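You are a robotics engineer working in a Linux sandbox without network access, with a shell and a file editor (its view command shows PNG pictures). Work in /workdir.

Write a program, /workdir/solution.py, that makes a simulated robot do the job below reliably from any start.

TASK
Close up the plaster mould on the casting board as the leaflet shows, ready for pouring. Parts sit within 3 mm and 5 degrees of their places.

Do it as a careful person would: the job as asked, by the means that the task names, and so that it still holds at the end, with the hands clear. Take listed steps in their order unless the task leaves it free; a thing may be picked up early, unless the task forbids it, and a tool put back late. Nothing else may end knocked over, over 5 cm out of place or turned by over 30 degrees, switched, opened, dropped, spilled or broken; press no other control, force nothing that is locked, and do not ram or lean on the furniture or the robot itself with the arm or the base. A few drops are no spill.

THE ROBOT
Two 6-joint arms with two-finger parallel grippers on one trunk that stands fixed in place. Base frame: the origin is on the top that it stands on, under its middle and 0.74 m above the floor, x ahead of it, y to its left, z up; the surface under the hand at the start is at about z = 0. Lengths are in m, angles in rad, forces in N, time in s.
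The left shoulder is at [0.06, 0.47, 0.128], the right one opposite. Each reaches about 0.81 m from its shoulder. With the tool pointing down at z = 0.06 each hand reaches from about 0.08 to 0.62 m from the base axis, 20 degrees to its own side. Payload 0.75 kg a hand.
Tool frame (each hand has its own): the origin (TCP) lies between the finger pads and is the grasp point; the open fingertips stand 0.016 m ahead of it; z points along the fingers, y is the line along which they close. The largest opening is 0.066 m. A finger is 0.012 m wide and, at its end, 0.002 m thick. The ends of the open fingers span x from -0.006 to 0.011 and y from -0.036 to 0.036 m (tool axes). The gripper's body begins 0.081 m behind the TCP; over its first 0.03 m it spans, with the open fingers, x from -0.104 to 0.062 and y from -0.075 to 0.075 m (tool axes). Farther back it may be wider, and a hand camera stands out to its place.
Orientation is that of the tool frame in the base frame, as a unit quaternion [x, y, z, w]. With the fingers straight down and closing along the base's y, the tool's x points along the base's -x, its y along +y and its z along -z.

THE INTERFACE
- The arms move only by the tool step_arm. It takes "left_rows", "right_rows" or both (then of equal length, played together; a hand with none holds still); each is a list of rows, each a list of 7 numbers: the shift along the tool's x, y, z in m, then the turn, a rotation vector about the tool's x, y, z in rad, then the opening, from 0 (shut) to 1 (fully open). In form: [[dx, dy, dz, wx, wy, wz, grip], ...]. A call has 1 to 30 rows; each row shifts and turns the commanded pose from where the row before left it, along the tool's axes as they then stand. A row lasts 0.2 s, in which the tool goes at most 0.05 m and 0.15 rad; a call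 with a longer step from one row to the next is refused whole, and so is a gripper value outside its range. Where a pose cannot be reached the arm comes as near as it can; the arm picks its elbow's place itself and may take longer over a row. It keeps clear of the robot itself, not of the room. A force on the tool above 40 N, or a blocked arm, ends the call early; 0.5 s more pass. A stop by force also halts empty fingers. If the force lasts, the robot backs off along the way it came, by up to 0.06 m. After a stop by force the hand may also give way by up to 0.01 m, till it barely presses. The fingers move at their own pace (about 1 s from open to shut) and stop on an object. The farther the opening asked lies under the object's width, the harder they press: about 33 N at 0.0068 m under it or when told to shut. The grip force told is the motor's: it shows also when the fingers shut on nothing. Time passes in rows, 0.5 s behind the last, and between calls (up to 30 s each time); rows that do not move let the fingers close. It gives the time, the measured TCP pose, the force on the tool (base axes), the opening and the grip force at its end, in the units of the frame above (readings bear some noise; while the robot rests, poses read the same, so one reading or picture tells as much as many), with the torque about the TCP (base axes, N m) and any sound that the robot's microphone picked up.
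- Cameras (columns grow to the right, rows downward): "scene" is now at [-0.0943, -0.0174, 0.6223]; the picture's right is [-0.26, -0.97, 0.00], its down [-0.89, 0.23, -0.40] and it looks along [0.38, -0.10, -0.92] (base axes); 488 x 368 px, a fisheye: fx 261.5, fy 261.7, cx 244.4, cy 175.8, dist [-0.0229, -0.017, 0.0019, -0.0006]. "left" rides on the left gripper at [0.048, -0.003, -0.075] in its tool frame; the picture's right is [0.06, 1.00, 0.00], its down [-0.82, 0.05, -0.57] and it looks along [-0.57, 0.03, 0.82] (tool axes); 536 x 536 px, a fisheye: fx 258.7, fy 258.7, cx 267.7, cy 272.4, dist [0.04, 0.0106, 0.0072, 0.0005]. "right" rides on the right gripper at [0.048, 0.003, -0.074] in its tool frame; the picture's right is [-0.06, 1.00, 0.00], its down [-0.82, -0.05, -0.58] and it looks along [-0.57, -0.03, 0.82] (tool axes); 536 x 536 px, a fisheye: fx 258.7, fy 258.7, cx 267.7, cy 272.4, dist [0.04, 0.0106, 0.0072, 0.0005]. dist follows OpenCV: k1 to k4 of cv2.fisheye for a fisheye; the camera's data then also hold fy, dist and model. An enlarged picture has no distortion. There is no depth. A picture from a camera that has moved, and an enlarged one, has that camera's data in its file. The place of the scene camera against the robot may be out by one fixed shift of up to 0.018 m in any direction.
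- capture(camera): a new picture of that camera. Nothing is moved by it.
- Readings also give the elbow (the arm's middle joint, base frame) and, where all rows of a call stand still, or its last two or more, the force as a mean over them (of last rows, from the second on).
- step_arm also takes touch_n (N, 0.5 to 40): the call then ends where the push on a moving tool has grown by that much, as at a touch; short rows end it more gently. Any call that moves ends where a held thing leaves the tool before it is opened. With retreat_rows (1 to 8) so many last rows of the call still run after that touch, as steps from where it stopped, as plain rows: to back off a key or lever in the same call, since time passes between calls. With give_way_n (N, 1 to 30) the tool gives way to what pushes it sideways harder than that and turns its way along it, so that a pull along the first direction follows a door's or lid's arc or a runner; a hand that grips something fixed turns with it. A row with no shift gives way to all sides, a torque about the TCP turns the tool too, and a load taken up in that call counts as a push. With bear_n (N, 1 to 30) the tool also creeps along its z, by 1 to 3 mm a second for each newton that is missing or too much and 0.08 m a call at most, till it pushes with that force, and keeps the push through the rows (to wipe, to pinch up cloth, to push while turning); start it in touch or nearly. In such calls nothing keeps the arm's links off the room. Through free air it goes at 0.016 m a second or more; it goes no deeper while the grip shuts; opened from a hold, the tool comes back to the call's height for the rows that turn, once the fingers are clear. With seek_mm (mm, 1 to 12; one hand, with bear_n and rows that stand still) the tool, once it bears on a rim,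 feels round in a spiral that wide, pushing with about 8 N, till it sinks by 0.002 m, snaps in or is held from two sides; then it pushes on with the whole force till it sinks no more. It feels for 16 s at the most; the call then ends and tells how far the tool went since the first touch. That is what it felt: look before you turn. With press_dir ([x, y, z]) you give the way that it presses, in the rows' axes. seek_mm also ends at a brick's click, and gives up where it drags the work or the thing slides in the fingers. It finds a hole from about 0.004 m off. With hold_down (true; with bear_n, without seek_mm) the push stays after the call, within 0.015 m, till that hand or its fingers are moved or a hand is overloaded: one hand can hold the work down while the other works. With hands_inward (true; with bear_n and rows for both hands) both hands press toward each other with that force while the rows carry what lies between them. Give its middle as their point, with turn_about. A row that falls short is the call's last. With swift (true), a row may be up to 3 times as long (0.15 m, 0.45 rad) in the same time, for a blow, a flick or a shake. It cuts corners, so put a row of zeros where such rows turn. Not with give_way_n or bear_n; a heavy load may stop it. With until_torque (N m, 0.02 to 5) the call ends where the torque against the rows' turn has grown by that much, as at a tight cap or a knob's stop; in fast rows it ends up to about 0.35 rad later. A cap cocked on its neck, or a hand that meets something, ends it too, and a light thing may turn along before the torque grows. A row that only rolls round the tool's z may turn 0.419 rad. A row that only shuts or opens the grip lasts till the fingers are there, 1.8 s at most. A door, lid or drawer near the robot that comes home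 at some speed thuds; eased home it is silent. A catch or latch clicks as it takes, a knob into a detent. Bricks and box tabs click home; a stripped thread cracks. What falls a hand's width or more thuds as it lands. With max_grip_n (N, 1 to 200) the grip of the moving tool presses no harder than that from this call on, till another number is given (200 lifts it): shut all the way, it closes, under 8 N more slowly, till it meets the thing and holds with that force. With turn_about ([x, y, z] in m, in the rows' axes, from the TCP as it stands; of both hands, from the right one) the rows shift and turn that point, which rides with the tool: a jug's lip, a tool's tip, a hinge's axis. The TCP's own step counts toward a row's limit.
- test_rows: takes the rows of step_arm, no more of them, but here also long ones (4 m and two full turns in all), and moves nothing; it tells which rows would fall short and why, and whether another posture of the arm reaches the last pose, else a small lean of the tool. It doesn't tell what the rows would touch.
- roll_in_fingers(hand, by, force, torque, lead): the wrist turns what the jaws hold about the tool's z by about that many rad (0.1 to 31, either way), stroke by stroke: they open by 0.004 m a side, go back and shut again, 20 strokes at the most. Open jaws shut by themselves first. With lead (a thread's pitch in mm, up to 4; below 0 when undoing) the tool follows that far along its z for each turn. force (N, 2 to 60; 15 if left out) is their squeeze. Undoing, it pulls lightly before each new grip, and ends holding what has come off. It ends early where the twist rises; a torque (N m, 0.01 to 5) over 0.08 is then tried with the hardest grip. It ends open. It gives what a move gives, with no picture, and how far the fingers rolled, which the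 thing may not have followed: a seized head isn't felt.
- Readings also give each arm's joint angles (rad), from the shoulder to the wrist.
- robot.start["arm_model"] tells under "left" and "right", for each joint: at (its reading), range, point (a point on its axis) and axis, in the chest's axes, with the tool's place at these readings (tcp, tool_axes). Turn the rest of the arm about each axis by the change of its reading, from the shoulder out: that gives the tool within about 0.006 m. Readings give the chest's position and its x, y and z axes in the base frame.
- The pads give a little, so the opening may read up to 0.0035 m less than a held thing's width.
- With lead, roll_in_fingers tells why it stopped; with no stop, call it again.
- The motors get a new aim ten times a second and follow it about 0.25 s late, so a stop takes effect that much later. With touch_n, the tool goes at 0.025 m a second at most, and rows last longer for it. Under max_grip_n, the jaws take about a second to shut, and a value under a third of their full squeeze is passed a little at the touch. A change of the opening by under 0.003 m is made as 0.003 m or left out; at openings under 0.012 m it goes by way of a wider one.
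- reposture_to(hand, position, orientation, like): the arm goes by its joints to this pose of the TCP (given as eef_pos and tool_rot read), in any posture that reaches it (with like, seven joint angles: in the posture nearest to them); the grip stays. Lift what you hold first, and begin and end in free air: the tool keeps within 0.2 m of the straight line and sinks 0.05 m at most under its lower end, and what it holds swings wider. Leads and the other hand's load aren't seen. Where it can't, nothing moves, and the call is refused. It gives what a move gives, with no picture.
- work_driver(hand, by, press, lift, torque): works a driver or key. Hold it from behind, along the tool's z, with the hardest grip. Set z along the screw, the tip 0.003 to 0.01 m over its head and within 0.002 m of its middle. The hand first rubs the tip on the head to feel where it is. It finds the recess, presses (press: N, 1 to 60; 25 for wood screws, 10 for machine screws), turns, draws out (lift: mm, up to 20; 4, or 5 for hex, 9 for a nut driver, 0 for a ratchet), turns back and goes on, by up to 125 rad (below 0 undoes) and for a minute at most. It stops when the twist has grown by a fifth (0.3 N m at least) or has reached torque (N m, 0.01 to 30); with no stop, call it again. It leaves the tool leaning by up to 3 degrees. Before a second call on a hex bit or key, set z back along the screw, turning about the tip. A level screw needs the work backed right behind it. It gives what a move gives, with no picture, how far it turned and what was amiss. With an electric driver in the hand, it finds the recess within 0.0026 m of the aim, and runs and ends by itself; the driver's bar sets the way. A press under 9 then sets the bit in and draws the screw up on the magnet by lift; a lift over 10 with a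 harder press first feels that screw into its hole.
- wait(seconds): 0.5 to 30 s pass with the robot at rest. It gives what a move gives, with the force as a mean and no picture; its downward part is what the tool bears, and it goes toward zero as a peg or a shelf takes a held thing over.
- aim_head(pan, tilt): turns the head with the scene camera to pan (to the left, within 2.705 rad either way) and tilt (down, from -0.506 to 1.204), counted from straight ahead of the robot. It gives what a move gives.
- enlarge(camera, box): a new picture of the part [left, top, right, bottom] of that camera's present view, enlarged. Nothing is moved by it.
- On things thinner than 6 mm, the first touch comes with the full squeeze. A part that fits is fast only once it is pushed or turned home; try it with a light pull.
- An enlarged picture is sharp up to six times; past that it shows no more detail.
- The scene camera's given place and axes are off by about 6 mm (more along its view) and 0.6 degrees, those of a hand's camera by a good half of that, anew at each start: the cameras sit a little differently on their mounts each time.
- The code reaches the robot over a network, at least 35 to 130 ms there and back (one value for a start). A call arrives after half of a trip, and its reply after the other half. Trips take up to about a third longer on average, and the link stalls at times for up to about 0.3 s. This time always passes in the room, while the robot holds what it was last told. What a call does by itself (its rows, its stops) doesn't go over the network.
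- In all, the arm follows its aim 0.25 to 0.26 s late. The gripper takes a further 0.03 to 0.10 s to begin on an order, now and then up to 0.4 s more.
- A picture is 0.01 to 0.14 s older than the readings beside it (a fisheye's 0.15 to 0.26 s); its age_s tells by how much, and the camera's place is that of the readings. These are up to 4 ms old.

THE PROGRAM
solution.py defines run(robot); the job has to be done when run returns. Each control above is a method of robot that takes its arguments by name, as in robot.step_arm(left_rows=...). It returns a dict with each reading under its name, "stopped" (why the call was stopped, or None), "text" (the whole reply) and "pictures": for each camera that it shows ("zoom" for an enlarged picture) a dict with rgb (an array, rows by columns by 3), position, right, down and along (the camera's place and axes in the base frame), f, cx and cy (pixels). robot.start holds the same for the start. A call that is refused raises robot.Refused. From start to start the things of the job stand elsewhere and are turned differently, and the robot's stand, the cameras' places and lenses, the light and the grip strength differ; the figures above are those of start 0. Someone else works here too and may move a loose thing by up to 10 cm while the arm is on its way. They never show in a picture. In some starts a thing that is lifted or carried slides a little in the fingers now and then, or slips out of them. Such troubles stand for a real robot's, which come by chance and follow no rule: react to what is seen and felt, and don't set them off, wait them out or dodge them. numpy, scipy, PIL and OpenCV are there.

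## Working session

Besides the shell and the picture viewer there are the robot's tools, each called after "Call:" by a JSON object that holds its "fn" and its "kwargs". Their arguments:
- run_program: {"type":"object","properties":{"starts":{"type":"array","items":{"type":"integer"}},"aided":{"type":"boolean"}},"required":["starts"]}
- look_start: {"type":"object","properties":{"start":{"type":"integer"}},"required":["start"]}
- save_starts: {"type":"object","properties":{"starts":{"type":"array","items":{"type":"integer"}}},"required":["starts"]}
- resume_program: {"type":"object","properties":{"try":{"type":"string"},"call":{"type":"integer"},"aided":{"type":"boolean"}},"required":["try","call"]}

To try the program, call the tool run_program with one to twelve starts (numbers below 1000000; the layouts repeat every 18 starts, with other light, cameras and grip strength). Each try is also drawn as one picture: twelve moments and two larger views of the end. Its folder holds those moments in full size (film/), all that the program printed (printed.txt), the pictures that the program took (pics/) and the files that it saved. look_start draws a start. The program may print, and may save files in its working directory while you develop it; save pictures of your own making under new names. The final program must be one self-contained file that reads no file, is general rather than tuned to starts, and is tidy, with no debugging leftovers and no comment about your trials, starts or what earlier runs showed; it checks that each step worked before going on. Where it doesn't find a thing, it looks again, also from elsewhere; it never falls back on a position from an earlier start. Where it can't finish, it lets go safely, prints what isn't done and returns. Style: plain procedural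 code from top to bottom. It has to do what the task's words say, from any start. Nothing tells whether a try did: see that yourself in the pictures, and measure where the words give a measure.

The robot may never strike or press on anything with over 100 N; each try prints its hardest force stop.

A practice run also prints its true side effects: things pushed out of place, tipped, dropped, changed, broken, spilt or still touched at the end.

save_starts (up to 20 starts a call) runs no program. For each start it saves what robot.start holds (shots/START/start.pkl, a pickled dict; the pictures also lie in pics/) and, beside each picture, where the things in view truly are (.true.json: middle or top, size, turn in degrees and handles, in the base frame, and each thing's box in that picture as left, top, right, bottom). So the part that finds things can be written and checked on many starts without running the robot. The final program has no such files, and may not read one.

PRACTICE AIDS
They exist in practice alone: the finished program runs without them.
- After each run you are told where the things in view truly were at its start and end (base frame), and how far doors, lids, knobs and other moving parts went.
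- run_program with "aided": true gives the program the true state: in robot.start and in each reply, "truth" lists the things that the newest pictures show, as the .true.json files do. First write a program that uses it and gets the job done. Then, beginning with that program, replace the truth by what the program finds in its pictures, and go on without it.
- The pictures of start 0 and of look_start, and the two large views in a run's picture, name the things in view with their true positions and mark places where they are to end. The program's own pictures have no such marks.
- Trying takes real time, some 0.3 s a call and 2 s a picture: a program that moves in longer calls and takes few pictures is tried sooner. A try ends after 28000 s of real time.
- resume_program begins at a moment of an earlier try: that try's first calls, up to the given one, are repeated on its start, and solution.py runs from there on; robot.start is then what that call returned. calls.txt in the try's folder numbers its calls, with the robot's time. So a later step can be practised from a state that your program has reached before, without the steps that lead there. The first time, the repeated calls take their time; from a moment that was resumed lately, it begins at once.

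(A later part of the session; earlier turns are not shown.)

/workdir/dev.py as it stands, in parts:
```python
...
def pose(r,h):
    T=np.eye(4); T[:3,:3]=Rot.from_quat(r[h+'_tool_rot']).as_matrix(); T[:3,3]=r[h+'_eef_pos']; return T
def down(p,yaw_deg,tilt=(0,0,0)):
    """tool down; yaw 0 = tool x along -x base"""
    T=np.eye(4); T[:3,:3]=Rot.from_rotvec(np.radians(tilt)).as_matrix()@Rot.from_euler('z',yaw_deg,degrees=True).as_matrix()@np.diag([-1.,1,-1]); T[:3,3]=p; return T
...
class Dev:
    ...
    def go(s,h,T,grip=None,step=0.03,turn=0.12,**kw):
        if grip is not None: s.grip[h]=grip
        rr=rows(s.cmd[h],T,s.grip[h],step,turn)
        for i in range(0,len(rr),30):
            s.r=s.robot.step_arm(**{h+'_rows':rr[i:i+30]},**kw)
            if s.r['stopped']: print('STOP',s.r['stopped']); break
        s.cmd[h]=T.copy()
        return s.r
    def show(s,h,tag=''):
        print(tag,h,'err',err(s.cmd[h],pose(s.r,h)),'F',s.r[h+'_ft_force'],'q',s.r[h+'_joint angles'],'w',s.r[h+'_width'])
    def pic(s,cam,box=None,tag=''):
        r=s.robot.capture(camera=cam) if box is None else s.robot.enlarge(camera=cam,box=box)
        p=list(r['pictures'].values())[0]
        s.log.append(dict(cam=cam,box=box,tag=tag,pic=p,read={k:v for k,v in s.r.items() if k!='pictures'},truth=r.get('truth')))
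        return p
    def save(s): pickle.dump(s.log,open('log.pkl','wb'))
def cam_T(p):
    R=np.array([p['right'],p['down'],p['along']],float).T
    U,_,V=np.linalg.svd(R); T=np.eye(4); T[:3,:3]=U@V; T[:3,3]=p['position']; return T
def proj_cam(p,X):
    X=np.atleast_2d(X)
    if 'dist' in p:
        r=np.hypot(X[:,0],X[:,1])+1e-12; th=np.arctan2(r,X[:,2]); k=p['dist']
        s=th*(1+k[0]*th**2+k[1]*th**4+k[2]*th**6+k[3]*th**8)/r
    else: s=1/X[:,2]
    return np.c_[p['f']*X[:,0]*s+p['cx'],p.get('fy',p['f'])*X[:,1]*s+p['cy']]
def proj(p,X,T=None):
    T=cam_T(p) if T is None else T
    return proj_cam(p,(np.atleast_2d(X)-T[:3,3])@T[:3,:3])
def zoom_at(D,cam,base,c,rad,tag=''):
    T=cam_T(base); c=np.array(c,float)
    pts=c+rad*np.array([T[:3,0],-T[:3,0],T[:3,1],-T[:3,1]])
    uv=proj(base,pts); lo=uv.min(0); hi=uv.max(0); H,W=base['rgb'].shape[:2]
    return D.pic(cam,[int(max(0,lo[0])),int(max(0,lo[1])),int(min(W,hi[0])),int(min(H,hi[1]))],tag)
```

View /workdir/tmp/a.png

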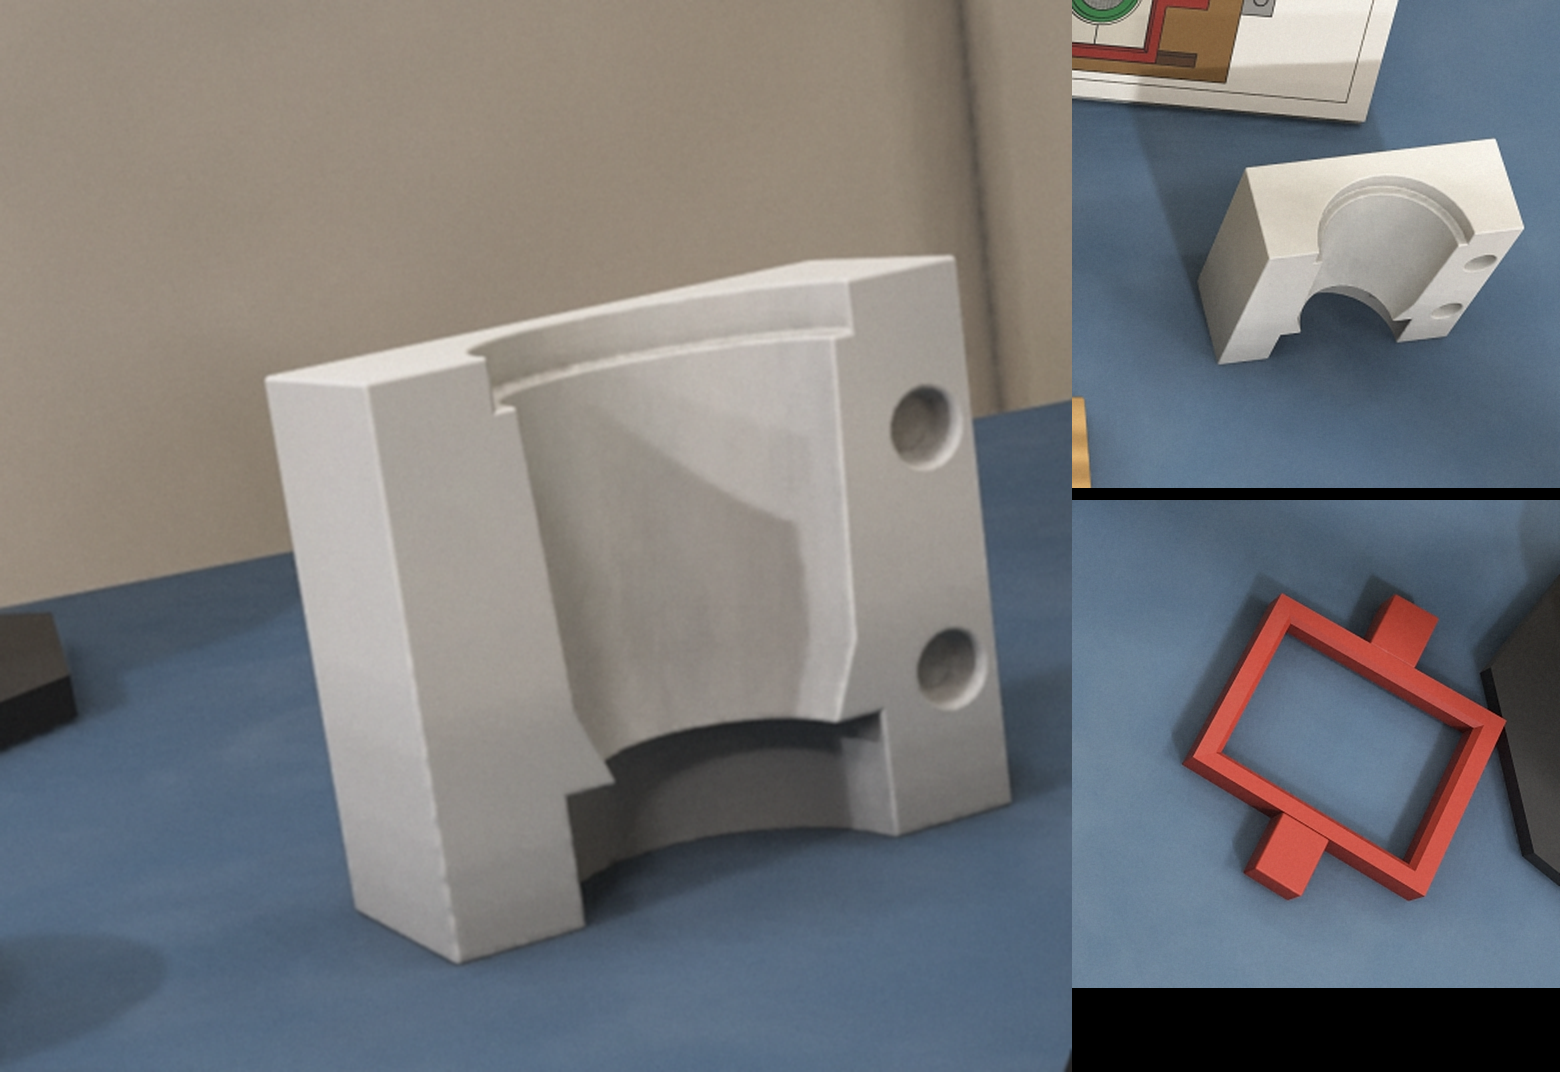

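```bash
cd /workdir; cat > m1.py <<'EOF'
from dev import *
import cv2
L=pickle.load(open('runs/008_start22/log.pkl','rb'))
for i,l in enumerate(L): print(i,l['cam'],l['tag'],l['box'],l['pic']['f'],end=' | ')
p=L[11]['pic']
K=np.array([[p['f'],0,p['cx']],[0,p['f'],p['cy']],[0,0,1]])
def px(u,v): return [535-((u+.5)/2-.5),535-((v+.5)/2-.5)]
obj=np.array([[0,.044,.078],[0,.044,0],[0,-.044,.078],[0,-.044,0]])
im=np.array([px(368,385),px(457,962),px(952,257),px(1010,800)])
ok,rv,tv=cv2.solvePnP(obj,im,K,None,flags=cv2.SOLVEPNP_IPPE)
R=cv2.Rodrigues(rv)[0]; C=(-R.T@tv).ravel()
print('\ncam',C,cv2.projectPoints(obj,rv,tv,K,None)[0].reshape(-1,2)-im)
def hit(u,v,ax,val):
    d=R.T@np.linalg.inv(K)@np.r_[px(u,v),1]; return ((C+d*(val-C[ax])/d[ax])*1000).round(1)
for q in [(485,357),(496,413),(514,408),(575,716),(614,782),(567,795),(584,922),(848,282),(853,333),(835,338),(855,638),(838,720),(883,710),(896,833)]: print(q,hit(*q,0,0))
for q in [(267,377),(355,908)]: print(q,hit(*q,1,.044))
T=cam_T(p); Tm=np.eye(4); Tm[:3,:3]=R; Tm[:3,3]=tv.ravel(); W=T@Tm
print(W[:3,3],Rot.from_matrix(W[:3,:3]).as_euler('xyz',degrees=True))
# rectified top views
def rect(p,c,yaw,z,half,n=480):
    g=np.linspace(-half,half,n); a,b=np.meshgrid(g,g); ca,sa=np.cos(np.radians(yaw)),np.sin(np.radians(yaw))
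    X=np.c_[c[0]+ca*a.ravel()+sa*b.ravel(),c[1]+sa*a.ravel()-ca*b.ravel(),np.full(a.size,z)]
    uv=proj(p,X).astype('f4').reshape(n,n,2); return cv2.remap(p['rgb'],uv,None,cv2.INTER_CUBIC)
ims=[rect(L[1]['pic'],(.282,.087),0,.018,.04),rect(L[3]['pic'],(.239,.248),104,.078,.08),rect(L[4]['pic'],(.068,-.295),146,.014,.08),rect(L[5]['pic'],(.104,.23),0,.026,.04),rect(L[6]['pic'],(.256,.004),0,.034,.04),rect(L[7]['pic'],(.115,0),-90,.012,.12)]
from PIL import Image
Image.fromarray(np.vstack([np.hstack(ims[:3]),np.hstack(ims[3:])])).save('tmp/a.png')
EOF
python3 m1.py
```

```text
0 scene  None 261.5 | 1 scene plaster foot piece [200, 115, 224, 139] 1820.4 | 2 scene mould half [294, 111, 338, 156] 1820.4 | 3 scene mould half [131, 115, 173, 160] 1820.4 | 4 scene red keeper frame [319, 161, 390, 241] 1379.9 | 5 scene pouring collar [139, 172, 169, 204] 1820.4 | 6 scene green cup sieve [228, 120, 256, 148] 1820.4 | 7 scene board [192, 133, 296, 236] 1186.3 | 8 scene board [188, 153, 252, 217] 1820.4 | 9 scene board [236, 153, 300, 217] 1820.4 | 10 right  None 258.7 | 11 right half [190, 252, 290, 352] 1318.2 | 12 right collar [284, 218, 362, 297] 1666.3 | 13 right sieve [50, 152, 187, 315] 635.0 | 14 right foot [101, 209, 202, 323] 1050.9 | 15 right pin [213, 63, 416, 248] 503.0 | 16 scene  None 261.5 | 17 scene gripper [216, 77, 350, 212] 850.5 | 18 left  None 258.7 | 19 left gripper [149, 201, 326, 379] 700.8 | 20 left pin [143, 146, 273, 275] 923.0 | 
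cam [-0.3144  0.1693  0.1149] [[ 1.0568 -0.4544]
 [-0.9911  0.4903]
 [-0.9224  0.4022]
 [ 0.8684 -0.4387]]
(485, 357) [ 0.  27.1 78.3]
(496, 413) [ 0.  26.7 71. ]
(514, 408) [ 0.  24.1 71.1]
(575, 716) [ 0.  21.8 28.9]
(614, 782) [ 0.  17.5 18.6]
(567, 795) [ 0.  24.7 18.5]
(584, 922) [ 0.  24.9  0.4]
(848, 282) [  0.  -27.2  77.7]
(853, 333) [  0.  -27.1  70.8]
(835, 338) [  0.  -24.2  70.7]
(855, 638) [ -0.  -22.   29.4]
(838, 720) [  0.  -17.9  18.6]
(883, 710) [  0.  -25.2  18.3]
(896, 833) [  0.  -25.    0.1]
(267, 377) [36.1 44.  77.9]
(355, 908) [37.6 44.  -1.1]
[ 0.2551  0.2256 -0.0117] [ 3.8707 -1.4469 99.8474]
```

View /workdir/tmp/a.png

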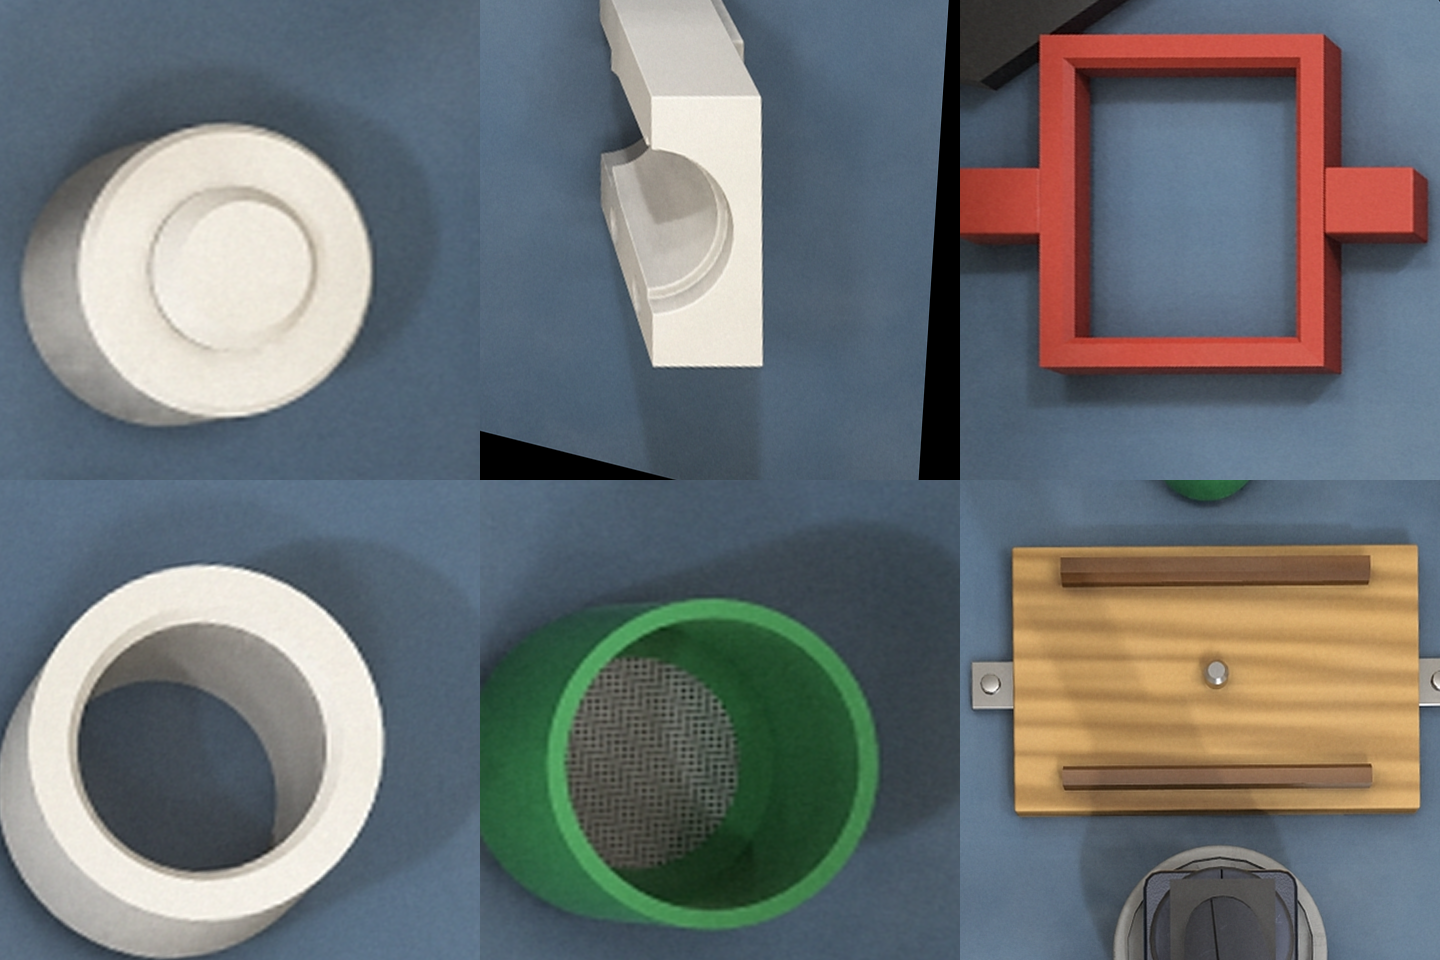

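```bash
cd /workdir; cat > geo.py <<'EOF'
# parametric shapes + edge fit, used to measure the parts (mm)
from dev import *
import cv2
from PIL import Image
def line(a,b,step=2.0):
    a,b=np.array(a,float),np.array(b,float); n=max(1,int(round(np.linalg.norm(b-a)/step)))
    t=(np.arange(n)+.5)/n
    return np.c_[a+t[:,None]*(b-a),np.tile((b-a)/np.linalg.norm(b-a),(n,1))]
def L_(a,b,n):
    a,b=np.array(a,float),np.array(b,float); t=(np.arange(n)+.5)/n
    return np.c_[a+t[:,None]*(b-a),np.tile((b-a)/np.linalg.norm(b-a),(n,1))]
def arc(r,z,n=60,a0=0,a1=2*np.pi,c=(0,0)):
    a=a0+(np.arange(n)+.5)/n*(a1-a0)
    return np.c_[c[0]+r*np.cos(a),c[1]+r*np.sin(a),np.full(n,z),-np.sin(a),np.cos(a),0*a]
def rect(x0,x1,y0,y1,z,nx,ny): return np.vstack([L_((x0,y0,z),(x1,y0,z),nx),L_((x0,y1,z),(x1,y1,z),nx),L_((x0,y0,z),(x0,y1,z),ny),L_((x1,y0,z),(x1,y1,z),ny)])
def boxe(x0,x1,y0,y1,z0,z1,nx,ny,nz): return np.vstack([rect(x0,x1,y0,y1,z0,nx,ny),rect(x0,x1,y0,y1,z1,nx,ny)]+[L_((x,y,z0),(x,y,z1),nz) for x in(x0,x1) for y in(y0,y1)])
def sil(r,z0,z1,C,n=8,c=(0,0)):
    d=np.hypot(C[0]-c[0],C[1]-c[1]); b=np.arctan2(C[1]-c[1],C[0]-c[0]); a=np.arccos(min(1,r/d))
    return np.vstack([L_((c[0]+r*np.cos(b+s*a),c[1]+r*np.sin(b+s*a),z0),(c[0]+r*np.cos(b+s*a),c[1]+r*np.sin(b+s*a),z1),n) for s in(1,-1)])
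def box(p,lo,hi): return np.maximum(np.array(lo)-p,p-np.array(hi)).max(-1)
def rev(p,zo,ro,zi=None,ri=None):
    r=np.hypot(p[...,0],p[...,1]); z=p[...,2]
    d=np.maximum(np.maximum(zo[0]-z,z-zo[-1]),r-np.interp(z,zo,ro))
    return d if zi is None else np.maximum(d,np.interp(z,zi,ri)-r)
def board(g,C):
    # x along the rails
    E=[boxe(-g['L'],g['L'],-g['W'],g['W'],0,g['H'],60,40,4)]
    z0=g['H'];z1=z0+g['rh']
    for s in(1,-1):
        prof=[(g['ri'],z0),(g['ri'],z1-g['cv']),(g['ri']+g['ch'],z1),(g['ro'],z1),(g['ro'],z0)]
        E+=[L_((-g['rl'],s*y,z),(g['rl'],s*y,z),40) for y,z in prof]
        for x in(-g['rl'],g['rl']): E+=[L_((x,s*prof[i][0],prof[i][1]),(x,s*prof[(i+1)%5][0],prof[(i+1)%5][1]),3) for i in range(5)]
        E+=[L_((s*g['L'],y,g['tz']),(s*g['tl'],y,g['tz']),6) for y in(-g['tw'],g['tw'])]+[L_((s*g['tl'],-g['tw'],g['tz']),(s*g['tl'],g['tw'],g['tz']),8)]
    E+=[arc(g['pr'],z0,20),arc(g['pr'],z0+g['ph']-g['pc'],20),arc(g['pt'],z0+g['ph'],20),sil(g['pr'],z0,z0+g['ph']-g['pc'],C,5)]
    def sd(p):
        q=np.abs(p); q[...,2]=p[...,2]
        rail=np.maximum(box(q,(-1e3,g['ri'],0),(g['rl'],g['ro'],z1)),((q[...,2]-z1)*g['ch']-(q[...,1]-g['ri']-g['ch'])*g['cv'])/np.hypot(g['ch'],g['cv']))
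        return np.minimum(np.minimum(box(q,(-1e3,-1e3,0),(g['L'],g['W'],z0)),rail),rev(p,[0,z0+g['ph']-g['pc'],z0+g['ph']],[g['pr'],g['pr'],g['pt']]))
    return np.vstack(E),sd
def half(g,C):
    t,w,H=g['t'],44,g['H']; E=[]
    prof=[(g['ru'],0),(g['ru'],g['zu']),(g['r0'],g['zu']),(g['r1'],g['z1']),(g['r2'],H-g['d']),(g['rr'],H-g['d']),(g['rr'],H)]
    for s in(1,-1):
        E+=[L_((0,s*w,0),(0,s*w,H),30),L_((t,s*w,0),(t,s*w,H),30),L_((0,s*w,H),(t,s*w,H),14),L_((0,s*w,0),(t,s*w,0),14),L_((0,s*w,H),(0,s*g['rr'],H),7),L_((0,s*w,0),(0,s*g['ru'],0),7)]
        E+=[L_((0,s*prof[i][0],prof[i][1]),(0,s*prof[i+1][0],prof[i+1][1]),n) for i,n in enumerate((7,3,4,15,1,3))]
    E+=[L_((t,-w,H),(t,w,H),35),boxe(t,g['lt'],-g['lw'],g['lw'],g['lz'],g['lh'],2,30,15)]
    E+=[arc(r,z,30,-np.pi/2,np.pi/2) for r,z in (prof[0],prof[2],prof[4],prof[5],prof[6])]
    zi=[z+1e-3*i for i,(r,z) in enumerate(prof)]; ri=[r for r,z in prof]
    def sd(p): return np.maximum(np.minimum(box(p,(0,-w,0),(t,w,H)),box(p,(0,-g['lw'],g['lz']),(g['lt'],g['lw'],g['lh']))),np.interp(p[...,2],zi,ri)-np.hypot(p[...,0],p[...,1]))
    return np.vstack(E),sd
def frame(g,C):
    a,b,H,ia,ib,c,cv=g['a'],g['b'],14,g['ia'],g['ib'],g['c'],g['cv']
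    E=[boxe(-a,a,-b,b,0,H,35,40,4),rect(-ia-c,ia+c,-ib-c,ib+c,H,30,35),rect(-ia,ia,-ib,ib,H-cv,30,35),rect(-ia,ia,-ib,ib,g['cb'],30,35)]
    E+=[boxe(min(s*a,s*76),max(s*a,s*76),-g['hw'],g['hw'],g['h0'],g['h1'],12,9,4) for s in(1,-1)]
    def sd(p):
        q=np.abs(p); q[...,2]=p[...,2]; k=np.interp(p[...,2],[0,g['cb'],H-cv,H],[c,0,0,c])
        return np.minimum(np.maximum(box(q,(-1e3,-1e3,0),(a,b,H)),np.minimum(ia+k-q[...,0],ib+k-q[...,1])),box(q,(a-2,-1e3,g['h0']),(76,g['hw'],g['h1'])))
    return np.vstack(E),sd
def foot(g,C):
    return np.vstack([arc(24,g['z0']),arc(24,g['z1']),arc(g['rb'],g['z2'],40),arc(g['rt'],22,40),sil(24,0,g['z1'],C)]),lambda p:rev(p,[0,g['z1'],g['z2'],g['z2']+.01,22],[24,24,23,g['rb'],g['rt']])
def collar(g,C):
    return np.vstack([arc(29,26),arc(29,g['zs']),arc(g['rs'],g['zc']),arc(g['rc'],26),arc(g['ri'],g['zi']),arc(g['ri'],0),sil(29,g['zs'],26,C),sil(g['rs'],g['zc'],g['zs'],C,3)]),lambda p:rev(p,[0,g['zc'],g['zs'],g['zs']+.01,26],[g['rs']-2,g['rs'],g['rs'],29,29],[0,g['zi'],26],[g['ri'],g['ri'],g['rc']])
def sieve(g,C):
    return np.vstack([arc(27,34),arc(g['ri'],34),arc(27,g['zs']),arc(g['rm'],g['zm']),sil(27,g['zs'],34,C)]),lambda p:rev(p,[0,g['zs'],g['zs']+.01,34],[19,19,27,27],[0,g['zm'],g['zm']+.01,34],[0,0,g['ri'],g['ri']])
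def visible(P,C,sd):
    d=C-P; d/=np.linalg.norm(d,axis=1)[:,None]; t=np.r_[np.arange(1,12,.7),np.arange(12,110,1.5)]
    return (sd(P[:,None]+t[:,None]*d[:,None])>-0.02).all(1)
def uvn(p,X,E):
    Pc=E[:,:3]@X[:3,:3].T+X[:3,3]; uv=proj_cam(p,Pc); t=proj_cam(p,Pc+0.1*E[:,3:]@X[:3,:3].T)-uv
    t/=np.linalg.norm(t,axis=1)[:,None]+1e-12; return uv,np.c_[-t[:,1],t[:,0]]
def search(img,uv,n,L):
    st=max(.5,L/20); s=np.arange(-L-2*st,L+2.01*st,st); t=np.c_[n[:,1],-n[:,0]]
    pr=sum(cv2.remap(img,(uv[:,None]+s[:,None]*n[:,None]+k*t[:,None]).astype('f4'),None,cv2.INTER_LINEAR,borderMode=cv2.BORDER_REPLICATE) for k in(-2,0,2))/3
    g=np.linalg.norm(pr[:,2:]-pr[:,:-2],axis=2)/(2*st); s=s[1:-1]
    m=g[:,1:-1]; pk=(m>=g[:,:-2])&(m>g[:,2:])&(m>1.5)
    sc=pk*np.sqrt(m)*np.exp(-.5*(s[1:-1]/(L*.6))**2); j=sc.argmax(1); i=np.arange(len(j))
    a,b,c=g[i,j],g[i,j+1],g[i,j+2]
    return s[j+1]+st*np.clip(.5*(a-c)/(a-2*b+c-1e-9),-1,1),np.minimum(b/10,1)*(sc[i,j]>0)
def bump(X,x):
    D=np.eye(4); D[:3,:3]=Rot.from_rotvec(x[3:]).as_matrix(); D[:3,3]=x[:3]; return X@D
def fit(model,g,views,free,Ls):
    """views: [pic,X(mm)]"""
    for L in Ls:
        n=6*len(views)+len(free); A=np.eye(n)*1e-3; b=np.zeros(n); rms=[]
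        for k in range(len(free)): A[-1-k,-1-k]=3
        for v,(p,X) in enumerate(views):
            img=p.setdefault('img',cv2.GaussianBlur(p['rgb'].astype('f4'),(0,0),0.8)); C=np.linalg.inv(X)[:3,3]
            E,sd=model(g,C); uv,nn=uvn(p,X,E); H,W=img.shape[:2]
            ok=visible(E[:,:3],C,sd)&(uv>3).all(1)&(uv<[W-4,H-4]).all(1)&((E[:,:3]@X[2,:3]+X[2,3])>5)
            r,w=search(img,uv,nn,L); w=w*ok/(1+(r/(L*.3))**2); J=np.zeros((len(E),n))
            for k in range(6):
                x=np.zeros(6); x[k]=1e-3 if k<3 else 1e-5; J[:,6*v+k]=((uvn(p,bump(X,x),E)[0]-uv)*nn).sum(1)/x[k]
            for k,f in enumerate(free):
                J[:,6*len(views)+k]=((uvn(p,X,model({**g,f:g[f]+1e-3},C)[0])[0]-uv)*nn).sum(1)/1e-3
            A+=J.T@(J*w[:,None]); b+=J.T@(w*r); rms.append(round(float(np.sqrt((w*r*r).sum()/w.sum())),2))
            A[6*v+3:6*v+6,6*v+3:6*v+6]+=np.eye(3)*3e3*L
        x=np.linalg.solve(A,b)
        for v in range(len(views)): views[v][1]=bump(views[v][1],x[6*v:6*v+6])
        for k,f in enumerate(free): g[f]+=x[6*len(views)+k]
    return rms
def overlay(model,g,p,X,sc=1):
    C=np.linalg.inv(X)[:3,3]; E,sd=model(g,C); uv,_=uvn(p,X,E[visible(E[:,:3],C,sd)])
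    im=cv2.resize(p['rgb'],None,fx=sc,fy=sc,interpolation=cv2.INTER_CUBIC)
    for u in (uv+.5)*sc-.5:
        if np.abs(u).max()<5000: cv2.circle(im,tuple(int(round(a*8)) for a in u),7,(255,0,255),-1,cv2.LINE_AA,3)
    return im
def init(p,c,yaw):
    W=np.eye(4); W[:3,:3]=Rot.from_euler('z',yaw,degrees=True).as_matrix(); W[:3,3]=np.array(c)*1000
    T=cam_T(p); T[:3,3]*=1000; return np.linalg.inv(T)@W
def shift(model,g,p,X,R=90):
    C=np.linalg.inv(X)[:3,3]; E,sd=model(g,C); E=E[visible(E[:,:3],C,sd)]; img=cv2.GaussianBlur(p['rgb'].astype('f4'),(0,0),2.5)
    gx=cv2.Sobel(img,-1,1,0)/8; gy=cv2.Sobel(img,-1,0,1)/8; H,W=img.shape[:2]; best=(-1,)
    rng=np.random.default_rng(0); E=E[rng.permutation(len(E))[:250]]; cen=E[:,:3].mean(0)
    def score(X):
        uv,n=uvn(p,X,E); u=uv.astype('f4')[None]
        return np.minimum(np.linalg.norm(cv2.remap(gx,u,None,1)[0]*n[:,:1]+cv2.remap(gy,u,None,1)[0]*n[:,1:],axis=1),5).mean()
    pop=[(score(X),X)]; dist=np.linalg.norm(C)
    for s in (1,1,.6,.4,.3,.2,.1,.05):
        new=[]
        for i in range(500):
            Y=pop[rng.integers(min(len(pop),8))][1]; Y=bump(Y,np.r_[rng.normal(size=3)*s*R/p['f']*dist*.4,rng.normal(size=3)*s*.03]); new.append((score(Y),Y))
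        pop=sorted(pop+new,key=lambda a:-a[0])[:20]
    return pop[0][1]
def sheet(ims,cols,out='tmp/a.png'):
    h=max(i.shape[0] for i in ims); w=max(i.shape[1] for i in ims); M=np.zeros((h*((len(ims)+cols-1)//cols),w*cols,3),'u1')
    for k,i in enumerate(ims): M[k//cols*h:k//cols*h+i.shape[0],k%cols*w:k%cols*w+i.shape[1]]=i
    Image.fromarray(M).save(out)
def pg(g): return {k:round(float(v),2) for k,v in g.items()}
EOF
cat > m2.py <<'EOF'
from geo import *
L=pickle.load(open('runs/008_start22/log.pkl','rb'))
g=dict(L=100.,W=65.,H=12.,rh=9.,ri=45.,ro=55.,cv=4.,ch=3.,rl=76.,tz=2.,tl=120.,tw=12.,pr=6.,ph=10.,pc=2.,pt=4.)
V=[]
for i in (7,8,10,15,19,20):
    p=L[i]['pic']; X=init(p,(.115,0,0),90); X=shift(board,g,p,X,40 if i!=10 else 25); V.append([p,X])
print(fit(board,g,V,[],[10,8,6,6]))
print(fit(board,g,V,[k for k in g if k!='L'],[6,6,5,5,4,4,3,3,2,2,2,2]),pg(g))
for p,X in V:
    T=cam_T(p); T[:3,3]*=1000; W=T@X; print(W[:3,3],Rot.from_matrix(W[:3,:3]).as_euler('xyz',degrees=True))
sheet([overlay(board,g,p,X) for p,X in V],3)
EOF
time python3 m2.py
```

```text
[0.67, 0.76, 0.76, 0.7, 1.3, 0.69]
[0.26, 0.31, 0.24, 0.22, 0.48, 0.32] {'L': 100.0, 'W': 64.95, 'H': 12.09, 'rh': 9.4, 'ri': 45.02, 'ro': 55.31, 'cv': 4.13, 'ch': 2.9, 'rl': 75.28, 'tz': 4.06, 'tl': 121.87, 'tw': 11.63, 'pr': 5.97, 'ph': 9.42, 'pc': 2.14, 'pt': 3.93}
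[132.9767  -8.0485   8.5582] [ 0.0058 -0.1214 90.4826]
[132.8185  -8.1062   8.7704] [-0.0195 -0.1339 90.5283]
[136.5477   1.7711  -5.375 ] [ 4.54    0.0497 86.0531]
[135.9322   0.5048  -3.6741] [ 4.0587  0.1655 86.7814]
[148.6322 -33.9258  30.696 ] [ 1.5418  1.5508 92.3479]
[148.4485 -18.1512  30.746 ] [ 1.8339  4.2219 92.5958]
real	0m7.036s
user	0m9.378s
sys	0m0.172s
```

View /workdir/tmp/a.png

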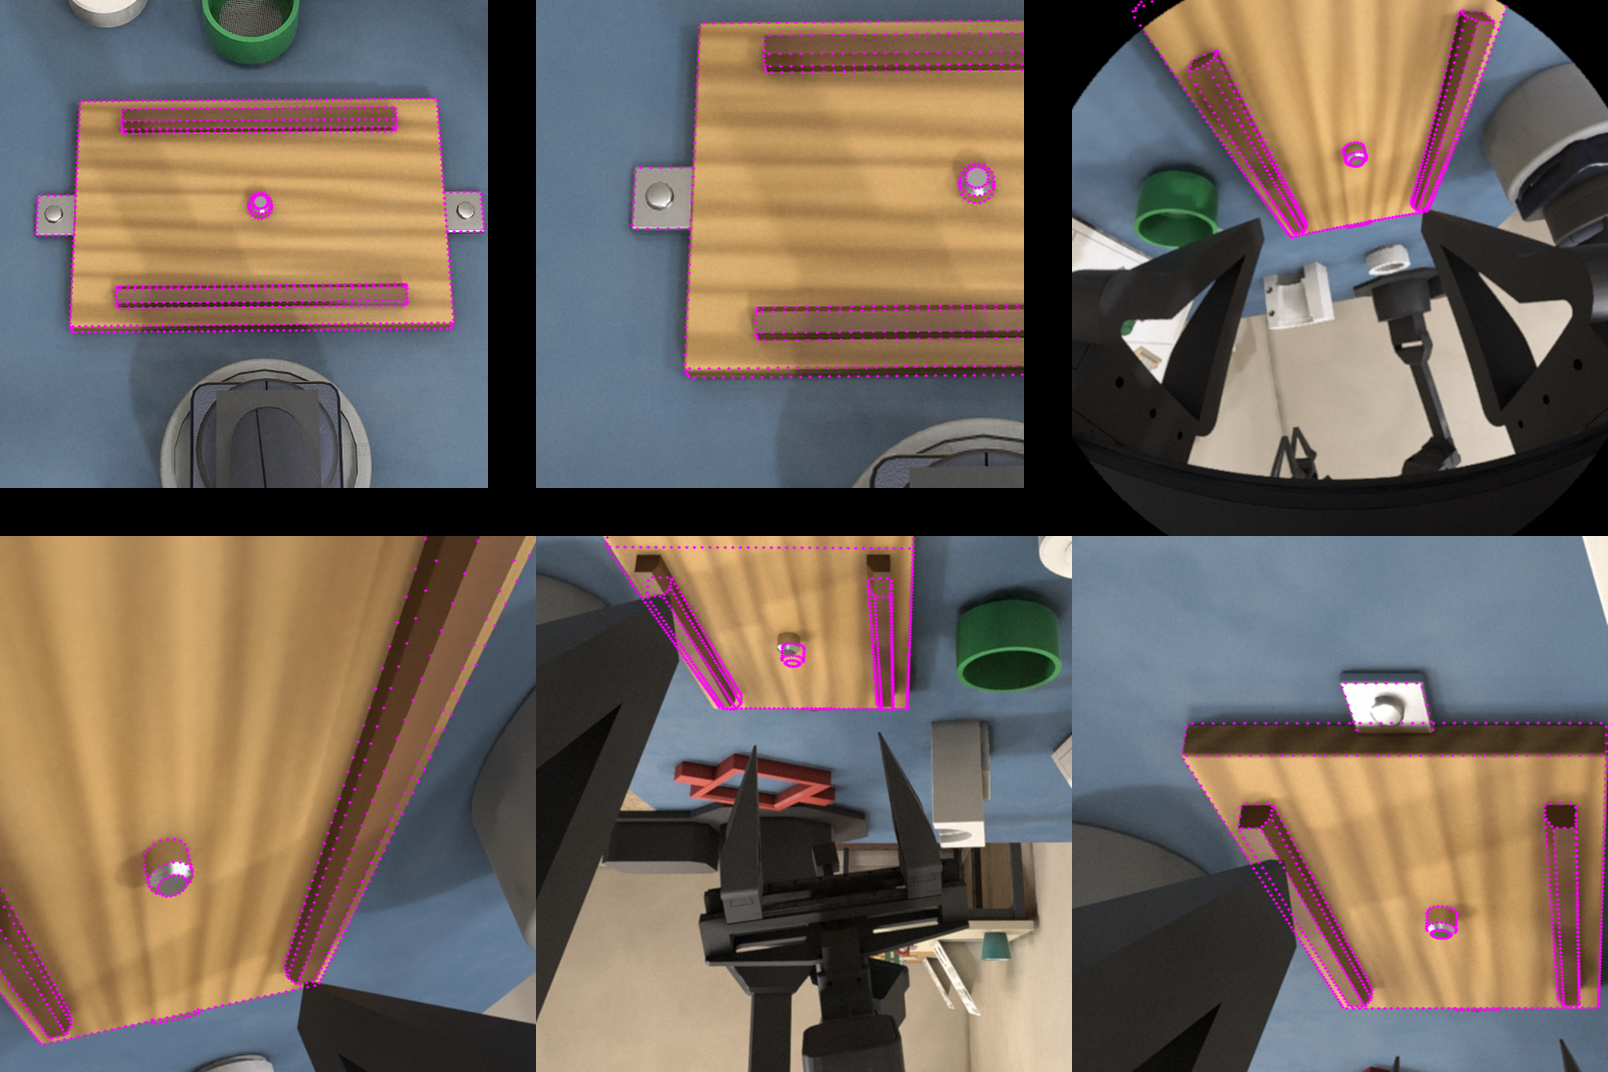

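```bash
cd /workdir; cat > m3.py <<'EOF'
from geo import *
L=pickle.load(open('runs/008_start22/log.pkl','rb'))
# camera corrections from the board
gb=dict(L=100.,W=65.,H=12.,rh=9.4,ri=45.,ro=55.3,cv=4.,ch=3.,rl=75.2,tz=4.,tl=122.,tw=11.6,pr=6.,ph=9.4,pc=2.,pt=4.)
cor={}
for key,i in (('s',7),('r',10),('l',20)):
    p=L[i]['pic']; V=[[p,shift(board,gb,p,init(p,(.115,0,0),90),40 if i!=10 else 25)]]; fit(board,gb,V,[],[10,8,6,6,4,3,2,2]); cor[key]=V[0][1]
def X0(key,c,yaw):
    W=np.eye(4); W[:3,:3]=Rot.from_euler('z',yaw,degrees=True).as_matrix(); W[:3,3]=np.array(c)*1000
    B=np.eye(4); B[:3,:3]=Rot.from_euler('z',90,degrees=True).as_matrix(); B[:3,3]=(125,0,0)
    return cor[key]@np.linalg.inv(B)@W
ims=[]
def do(model,g,vs,fixed=()):
    V=[[L[i]['pic'],shift(model,g,L[i]['pic'],X0(k,c,y),25)] for i,k,c,y in vs]
    fit(model,g,V,[],[10,8,6,6])
    print(model.__name__,fit(model,g,V,[k for k in g if k not in fixed],[6,6,5,5,4,4,3,3,3,3,2,2]),pg(g))
    for (p,X),v in zip(V,vs):
        W=np.linalg.inv(X0(v[1],(0,0,0),0))@X; print('   ',W[:3,3],Rot.from_matrix(W[:3,:3]).as_euler('xyz',degrees=True))
        ims.append(overlay(model,g,p,X))
do(half,dict(t=36.,H=78.,ru=25.,zu=18.5,r0=17.7,r1=22.,z1=29.,r2=24.,d=7.,rr=27.,lt=42.,lw=40.,lz=0.5,lh=40.),[(2,'s',(.246,-.194,0),7),(3,'s',(.244,.228,0),104),(11,'r',(.244,.228,0),104),(18,'l',(.244,.228,0),104)][1:]+[(2,'s',(.228,-.197,0),7)],['H'])
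do(frame,dict(a=46.5,b=54.5,ia=36.5,ib=44.5,c=2.5,cv=4.,cb=4.,hw=11.,h0=0.,h1=14.),[(4,'s',(.068,-.295,0),146)],['b','h0'])
do(foot,dict(z0=0.,z1=17.,z2=18.,rb=14.,rt=11.),[(1,'s',(.282,.087,0),0)],['z0'])
do(collar,dict(zs=6.,rs=26.5,zc=2.,rc=22.5,ri=20.,zi=23.),[(5,'s',(.104,.23,0),0),(12,'r',(.104,.23,0),0)])
do(sieve,dict(ri=24.,zs=8.,rm=17.,zm=8.),[(6,'s',(.256,.004,0),0),(13,'r',(.256,.004,0),0),(19,'l',(.256,.004,0),0)])
sheet([cv2.resize(i,None,fx=.75,fy=.75,interpolation=cv2.INTER_AREA) for i in ims],4)
EOF
time python3 m3.py
```

```text
half [0.33, 0.51, 0.34, 0.28] {'t': 35.91, 'H': 78.0, 'ru': 24.7, 'zu': 18.85, 'r0': 17.15, 'r1': 21.7, 'z1': 30.41, 'r2': 23.44, 'd': 7.06, 'rr': 26.71, 'lt': 41.97, 'lw': 39.89, 'lz': -0.43, 'lh': 41.48}
    [229.9663 228.6249   1.2726] [ -0.5735  -0.0436 103.7603]
    [243.0589 229.6252   3.97  ] [  3.2888   5.9759 114.2663]
    [229.0122 226.4897   1.2477] [ -0.0508   0.5536 103.6231]
    [ 213.8902 -196.9612    0.9826] [-0.0579 -0.5335  7.1778]
frame [0.17] {'a': 46.67, 'b': 54.5, 'ia': 36.65, 'ib': 44.44, 'c': 2.51, 'cv': 2.59, 'cb': 2.33, 'hw': 10.67, 'h0': 0.0, 'h1': 14.03}
    [  52.3165 -295.1095    2.8259] [ -0.0326  -0.2453 145.5687]
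foot [0.26] {'z0': 0.0, 'z1': 16.43, 'z2': 18.49, 'rb': 13.82, 'rt': 10.51}
    [266.061   87.4241   2.9673] [-0.04   -0.4104  5.1174]
collar [0.16, 0.13] {'zs': 6.45, 'rs': 26.02, 'zc': 1.44, 'rc': 22.42, 'ri': 20.41, 'zi': 23.93}
    [ 88.329  229.9898   3.264 ] [ 0.1743 -0.2691 -0.6   ]
    [ 85.8203 227.8298   1.1401] [-0.2013 -0.4982  1.5664]
sieve [0.24, 0.26, 0.27] {'ri': 23.89, 'zs': 7.79, 'rm': 18.19, 'zm': 10.17}
    [240.2849   3.9477   2.9243] [ 0.1929 -0.5682 -0.9818]
    [240.6457   4.0634   3.2741] [-0.2331 -0.6639 -3.0967]
    [240.7789   2.9822   0.7053] [ 0.0072  0.0014 -2.0356]
real	0m8.084s
user	0m8.068s
sys	0m0.216s
```

View /workdir/tmp/a.png

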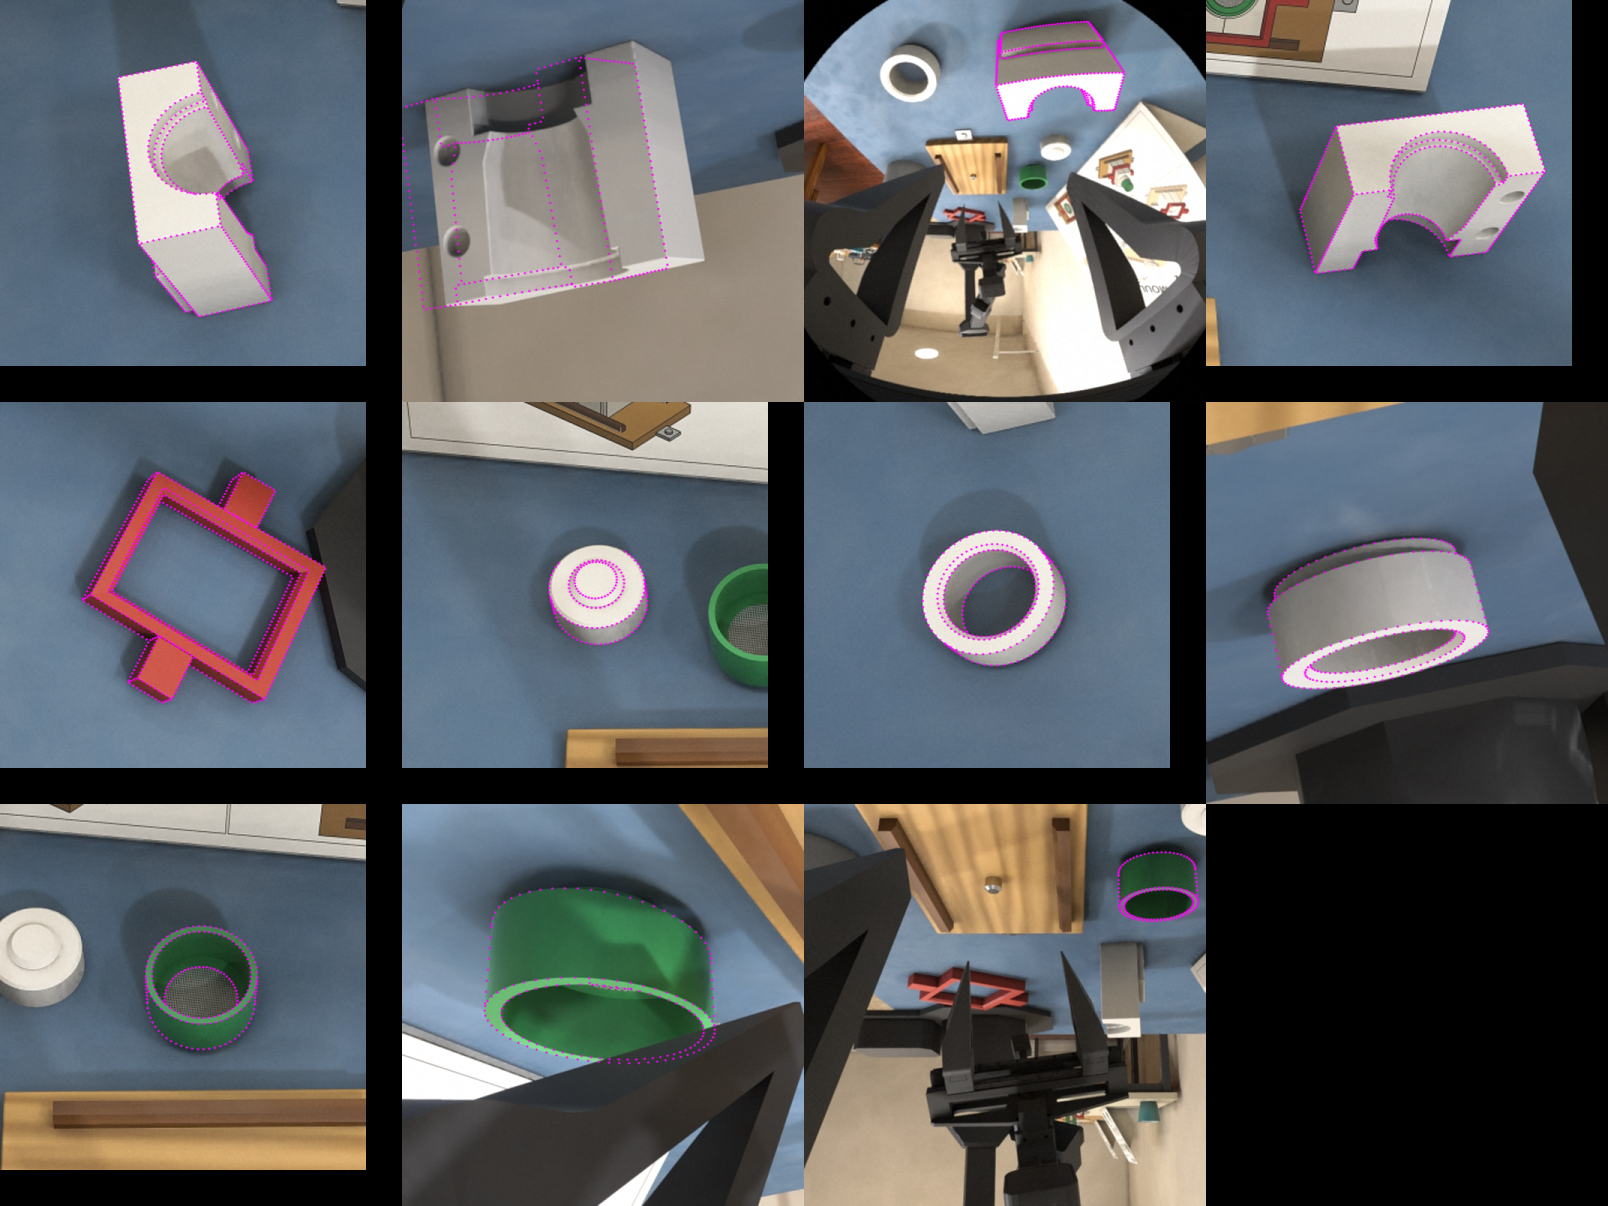

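```bash
cd /workdir; cat > solution.py <<'EOF'
import sys,re; sys.path.insert(0,'/workdir')
from dev import *
def run(robot):
    D=Dev(robot)
    D.r=robot.aim_head(pan=0.0,tilt=1.2)
    for h,sg in (('left',1),('right',-1)):
        D.go(h,down([0.3,sg*0.4,0.2],-sg*10))
        for g in (1,0.5,0):
            D.go(h,D.cmd[h],g); D.r=robot.wait(seconds=1.0); print(D.r[h+'_width'])
            D.pic(h,None,f'{h}{g}'); D.pic(h,[140,180,400,440],f'{h}{g}')
        D.go(h,D.cmd[h],1)
    h='left'
    D.go(h,down([0.2,0.2,0.25],-75))
    D.go(h,down([0.15,0.05,0.25],-80,(-80,10,0))); print(D.r['text'][:700])
    b=D.pic('scene'); D.pic('left')
    T=pose(D.r,h); c=T[:3,3]-0.07*T[:3,2]
    # line of sight of the scene camera
    v=c-np.array(b['position']); v/=np.linalg.norm(v)
    z=T[:3,2]-v*(v@T[:3,2]); z/=np.linalg.norm(z)
    for k,x in enumerate((v,np.cross(v,z))):
        A=np.eye(4); A[:3,:3]=np.array([x,np.cross(z,x),z]).T; A[:3,3]=T[:3,3]
        D.go(h,A); D.show(h)
        zoom_at(D,'scene',b,c,0.14,'grip'); zoom_at(D,'scene',b,T[:3,3]-0.035*T[:3,2],0.06,'finger')
    h='right'
    D.go(h,down([0.22,-0.25,0.25],70,(50,0,0))); D.pic(h); D.pic(h,[300,100,520,400])
    D.save()
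EOF
```

```text
(no output)
```

Call:
{"fn": "run_program", "kwargs": {"starts": [9], "aided": true}}

```text
start 9: the program ran to its end; ended at 39 s after 42 calls; force stops 0; side effects: none; picture: runs/009_start9/film.png
truly, at the start (base frame, m): plaster foot piece middle [0.026, 0.107, 0.011], turned 165.0 degrees; mould half middle [0.221, -0.331, 0.039], turned -173.0 degrees; mould half middle [0.24, 0.137, 0.039], turned -142.0 degrees; red keeper frame middle [0.038, -0.3, 0.007], turned -159.0 degrees; pouring collar middle [0.197, 0.265, 0.013], turned 174.0 degrees; green cup sieve middle [0.08, 0.293, 0.017], turned -8.0 degrees; slip-cast beaker middle [0.52, 0.49, 0.048], turned -90.0 degrees
truly, at the end (base frame, m): plaster foot piece middle [0.026, 0.107, 0.011], turned 165.0 degrees; mould half middle [0.221, -0.331, 0.039], turned -173.0 degrees; mould half middle [0.24, 0.137, 0.039], turned -142.0 degrees; red keeper frame middle [0.038, -0.3, 0.007], turned -159.0 degrees; pouring collar middle [0.197, 0.265, 0.013], turned 174.0 degrees; green cup sieve middle [0.08, 0.293, 0.017], turned -8.0 degrees; plaster mould leaflet middle [0.424, 0.051, 0.133], turned -89.0 degrees
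0.0659
0.0331
0.0
0.0659
0.0331
0.0
time_s: 29.5
left_eef_pos: [0.1521, 0.0496, 0.247]
left_tool_rot: [0.498, 0.585, -0.533, 0.355]
left_ft_force: [0.5, 0.3, 3.4]
left_moment: [0.07, 0.03, 0.07]
left_width: 0.0659
left_gripper_force: 0.1
left_joint angles: [1.098, -0.218, 0.0, 2.314, 2.004, 0.649, -1.941]
left_elbow: [0.057, 0.4759, 0.4341]
right_eef_pos: [0.3024, -0.4005, 0.2025]
right_tool_rot: [-0.088, 0.996, -0.003, 0.002]
right_ft_force: [1.5, 0.9, 0.0]
right_moment: [-0.1, 0.07, -0.02]
right_width: 0.0655
right_gripper_force: 0.1
right_joint angles: [0.284, -0.351, 0.0, 2.014, -0.007, 1.475, 0.108]
right_elbow: [0.015, -0.4831, 0.4299]
left joints allow a turn about the tool's z of: [1.047, -4.887]
chest position: [0.0, 
 left err [  2.     2.4  -13.9    2.07   0.24   0.28] F [0.7, 0.3, -1.8] q [1.175, -0.262, 0.0, 2.276, 1.695, 0.384, -2.442] w 0.0659
 left err [  1.3    1.6  -12.     1.62  -0.64   0.01] F [0.8, 0.2, -3.3] q [1.176, -0.262, 0.0, 2.274, 1.707, 0.386, -0.895] w 0.0659
```

```bash
cd /workdir; cat > m4.py <<'EOF'
from geo import *
import glob
L=pickle.load(open(sorted(glob.glob('runs/*/log.pkl'))[-1],'rb'))
def ortho(l,plane,x0,x1,y0,y1,s):
    p=l['pic']; T=pose(l['read'],'left')
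    a,b=np.meshgrid(np.arange(x0,x1,1/s)/1000,np.arange(y0,y1,1/s)/1000)
    X=np.c_[0*a.ravel(),b.ravel(),a.ravel()] if plane=='x' else np.c_[b.ravel(),0*a.ravel(),a.ravel()]
    im=cv2.remap(p['rgb'],proj(p,X@T[:3,:3].T+T[:3,3]).astype('f4').reshape(*a.shape,2),None,cv2.INTER_CUBIC)
    im=(255*(im/255.)**.55).astype('u1')
    for u in range(x0,x1,20): cv2.line(im,(int((u-x0)*s),0),(int((u-x0)*s),5000),(0,160,0),1); cv2.putText(im,str(u),(int((u-x0)*s),10),0,.35,(255,0,0))
    for u in range(y0,y1,20): cv2.line(im,(0,int((u-y0)*s)),(5000,int((u-y0)*s)),(0,160,0),1); cv2.putText(im,str(u),(0,int((u-y0)*s)),0,.35,(255,0,0))
    return im
sheet([ortho(L[14],'x',-220,40,-120,100,3),ortho(L[16],'y',-220,40,-120,100,3)]+[np.hstack([L[i]['pic']['rgb'] for i in(1,5)])[:,:780],np.hstack([L[i]['pic']['rgb'] for i in(18,)])],2)
EOF
python3 m4.py
```

```text
(no output)
```

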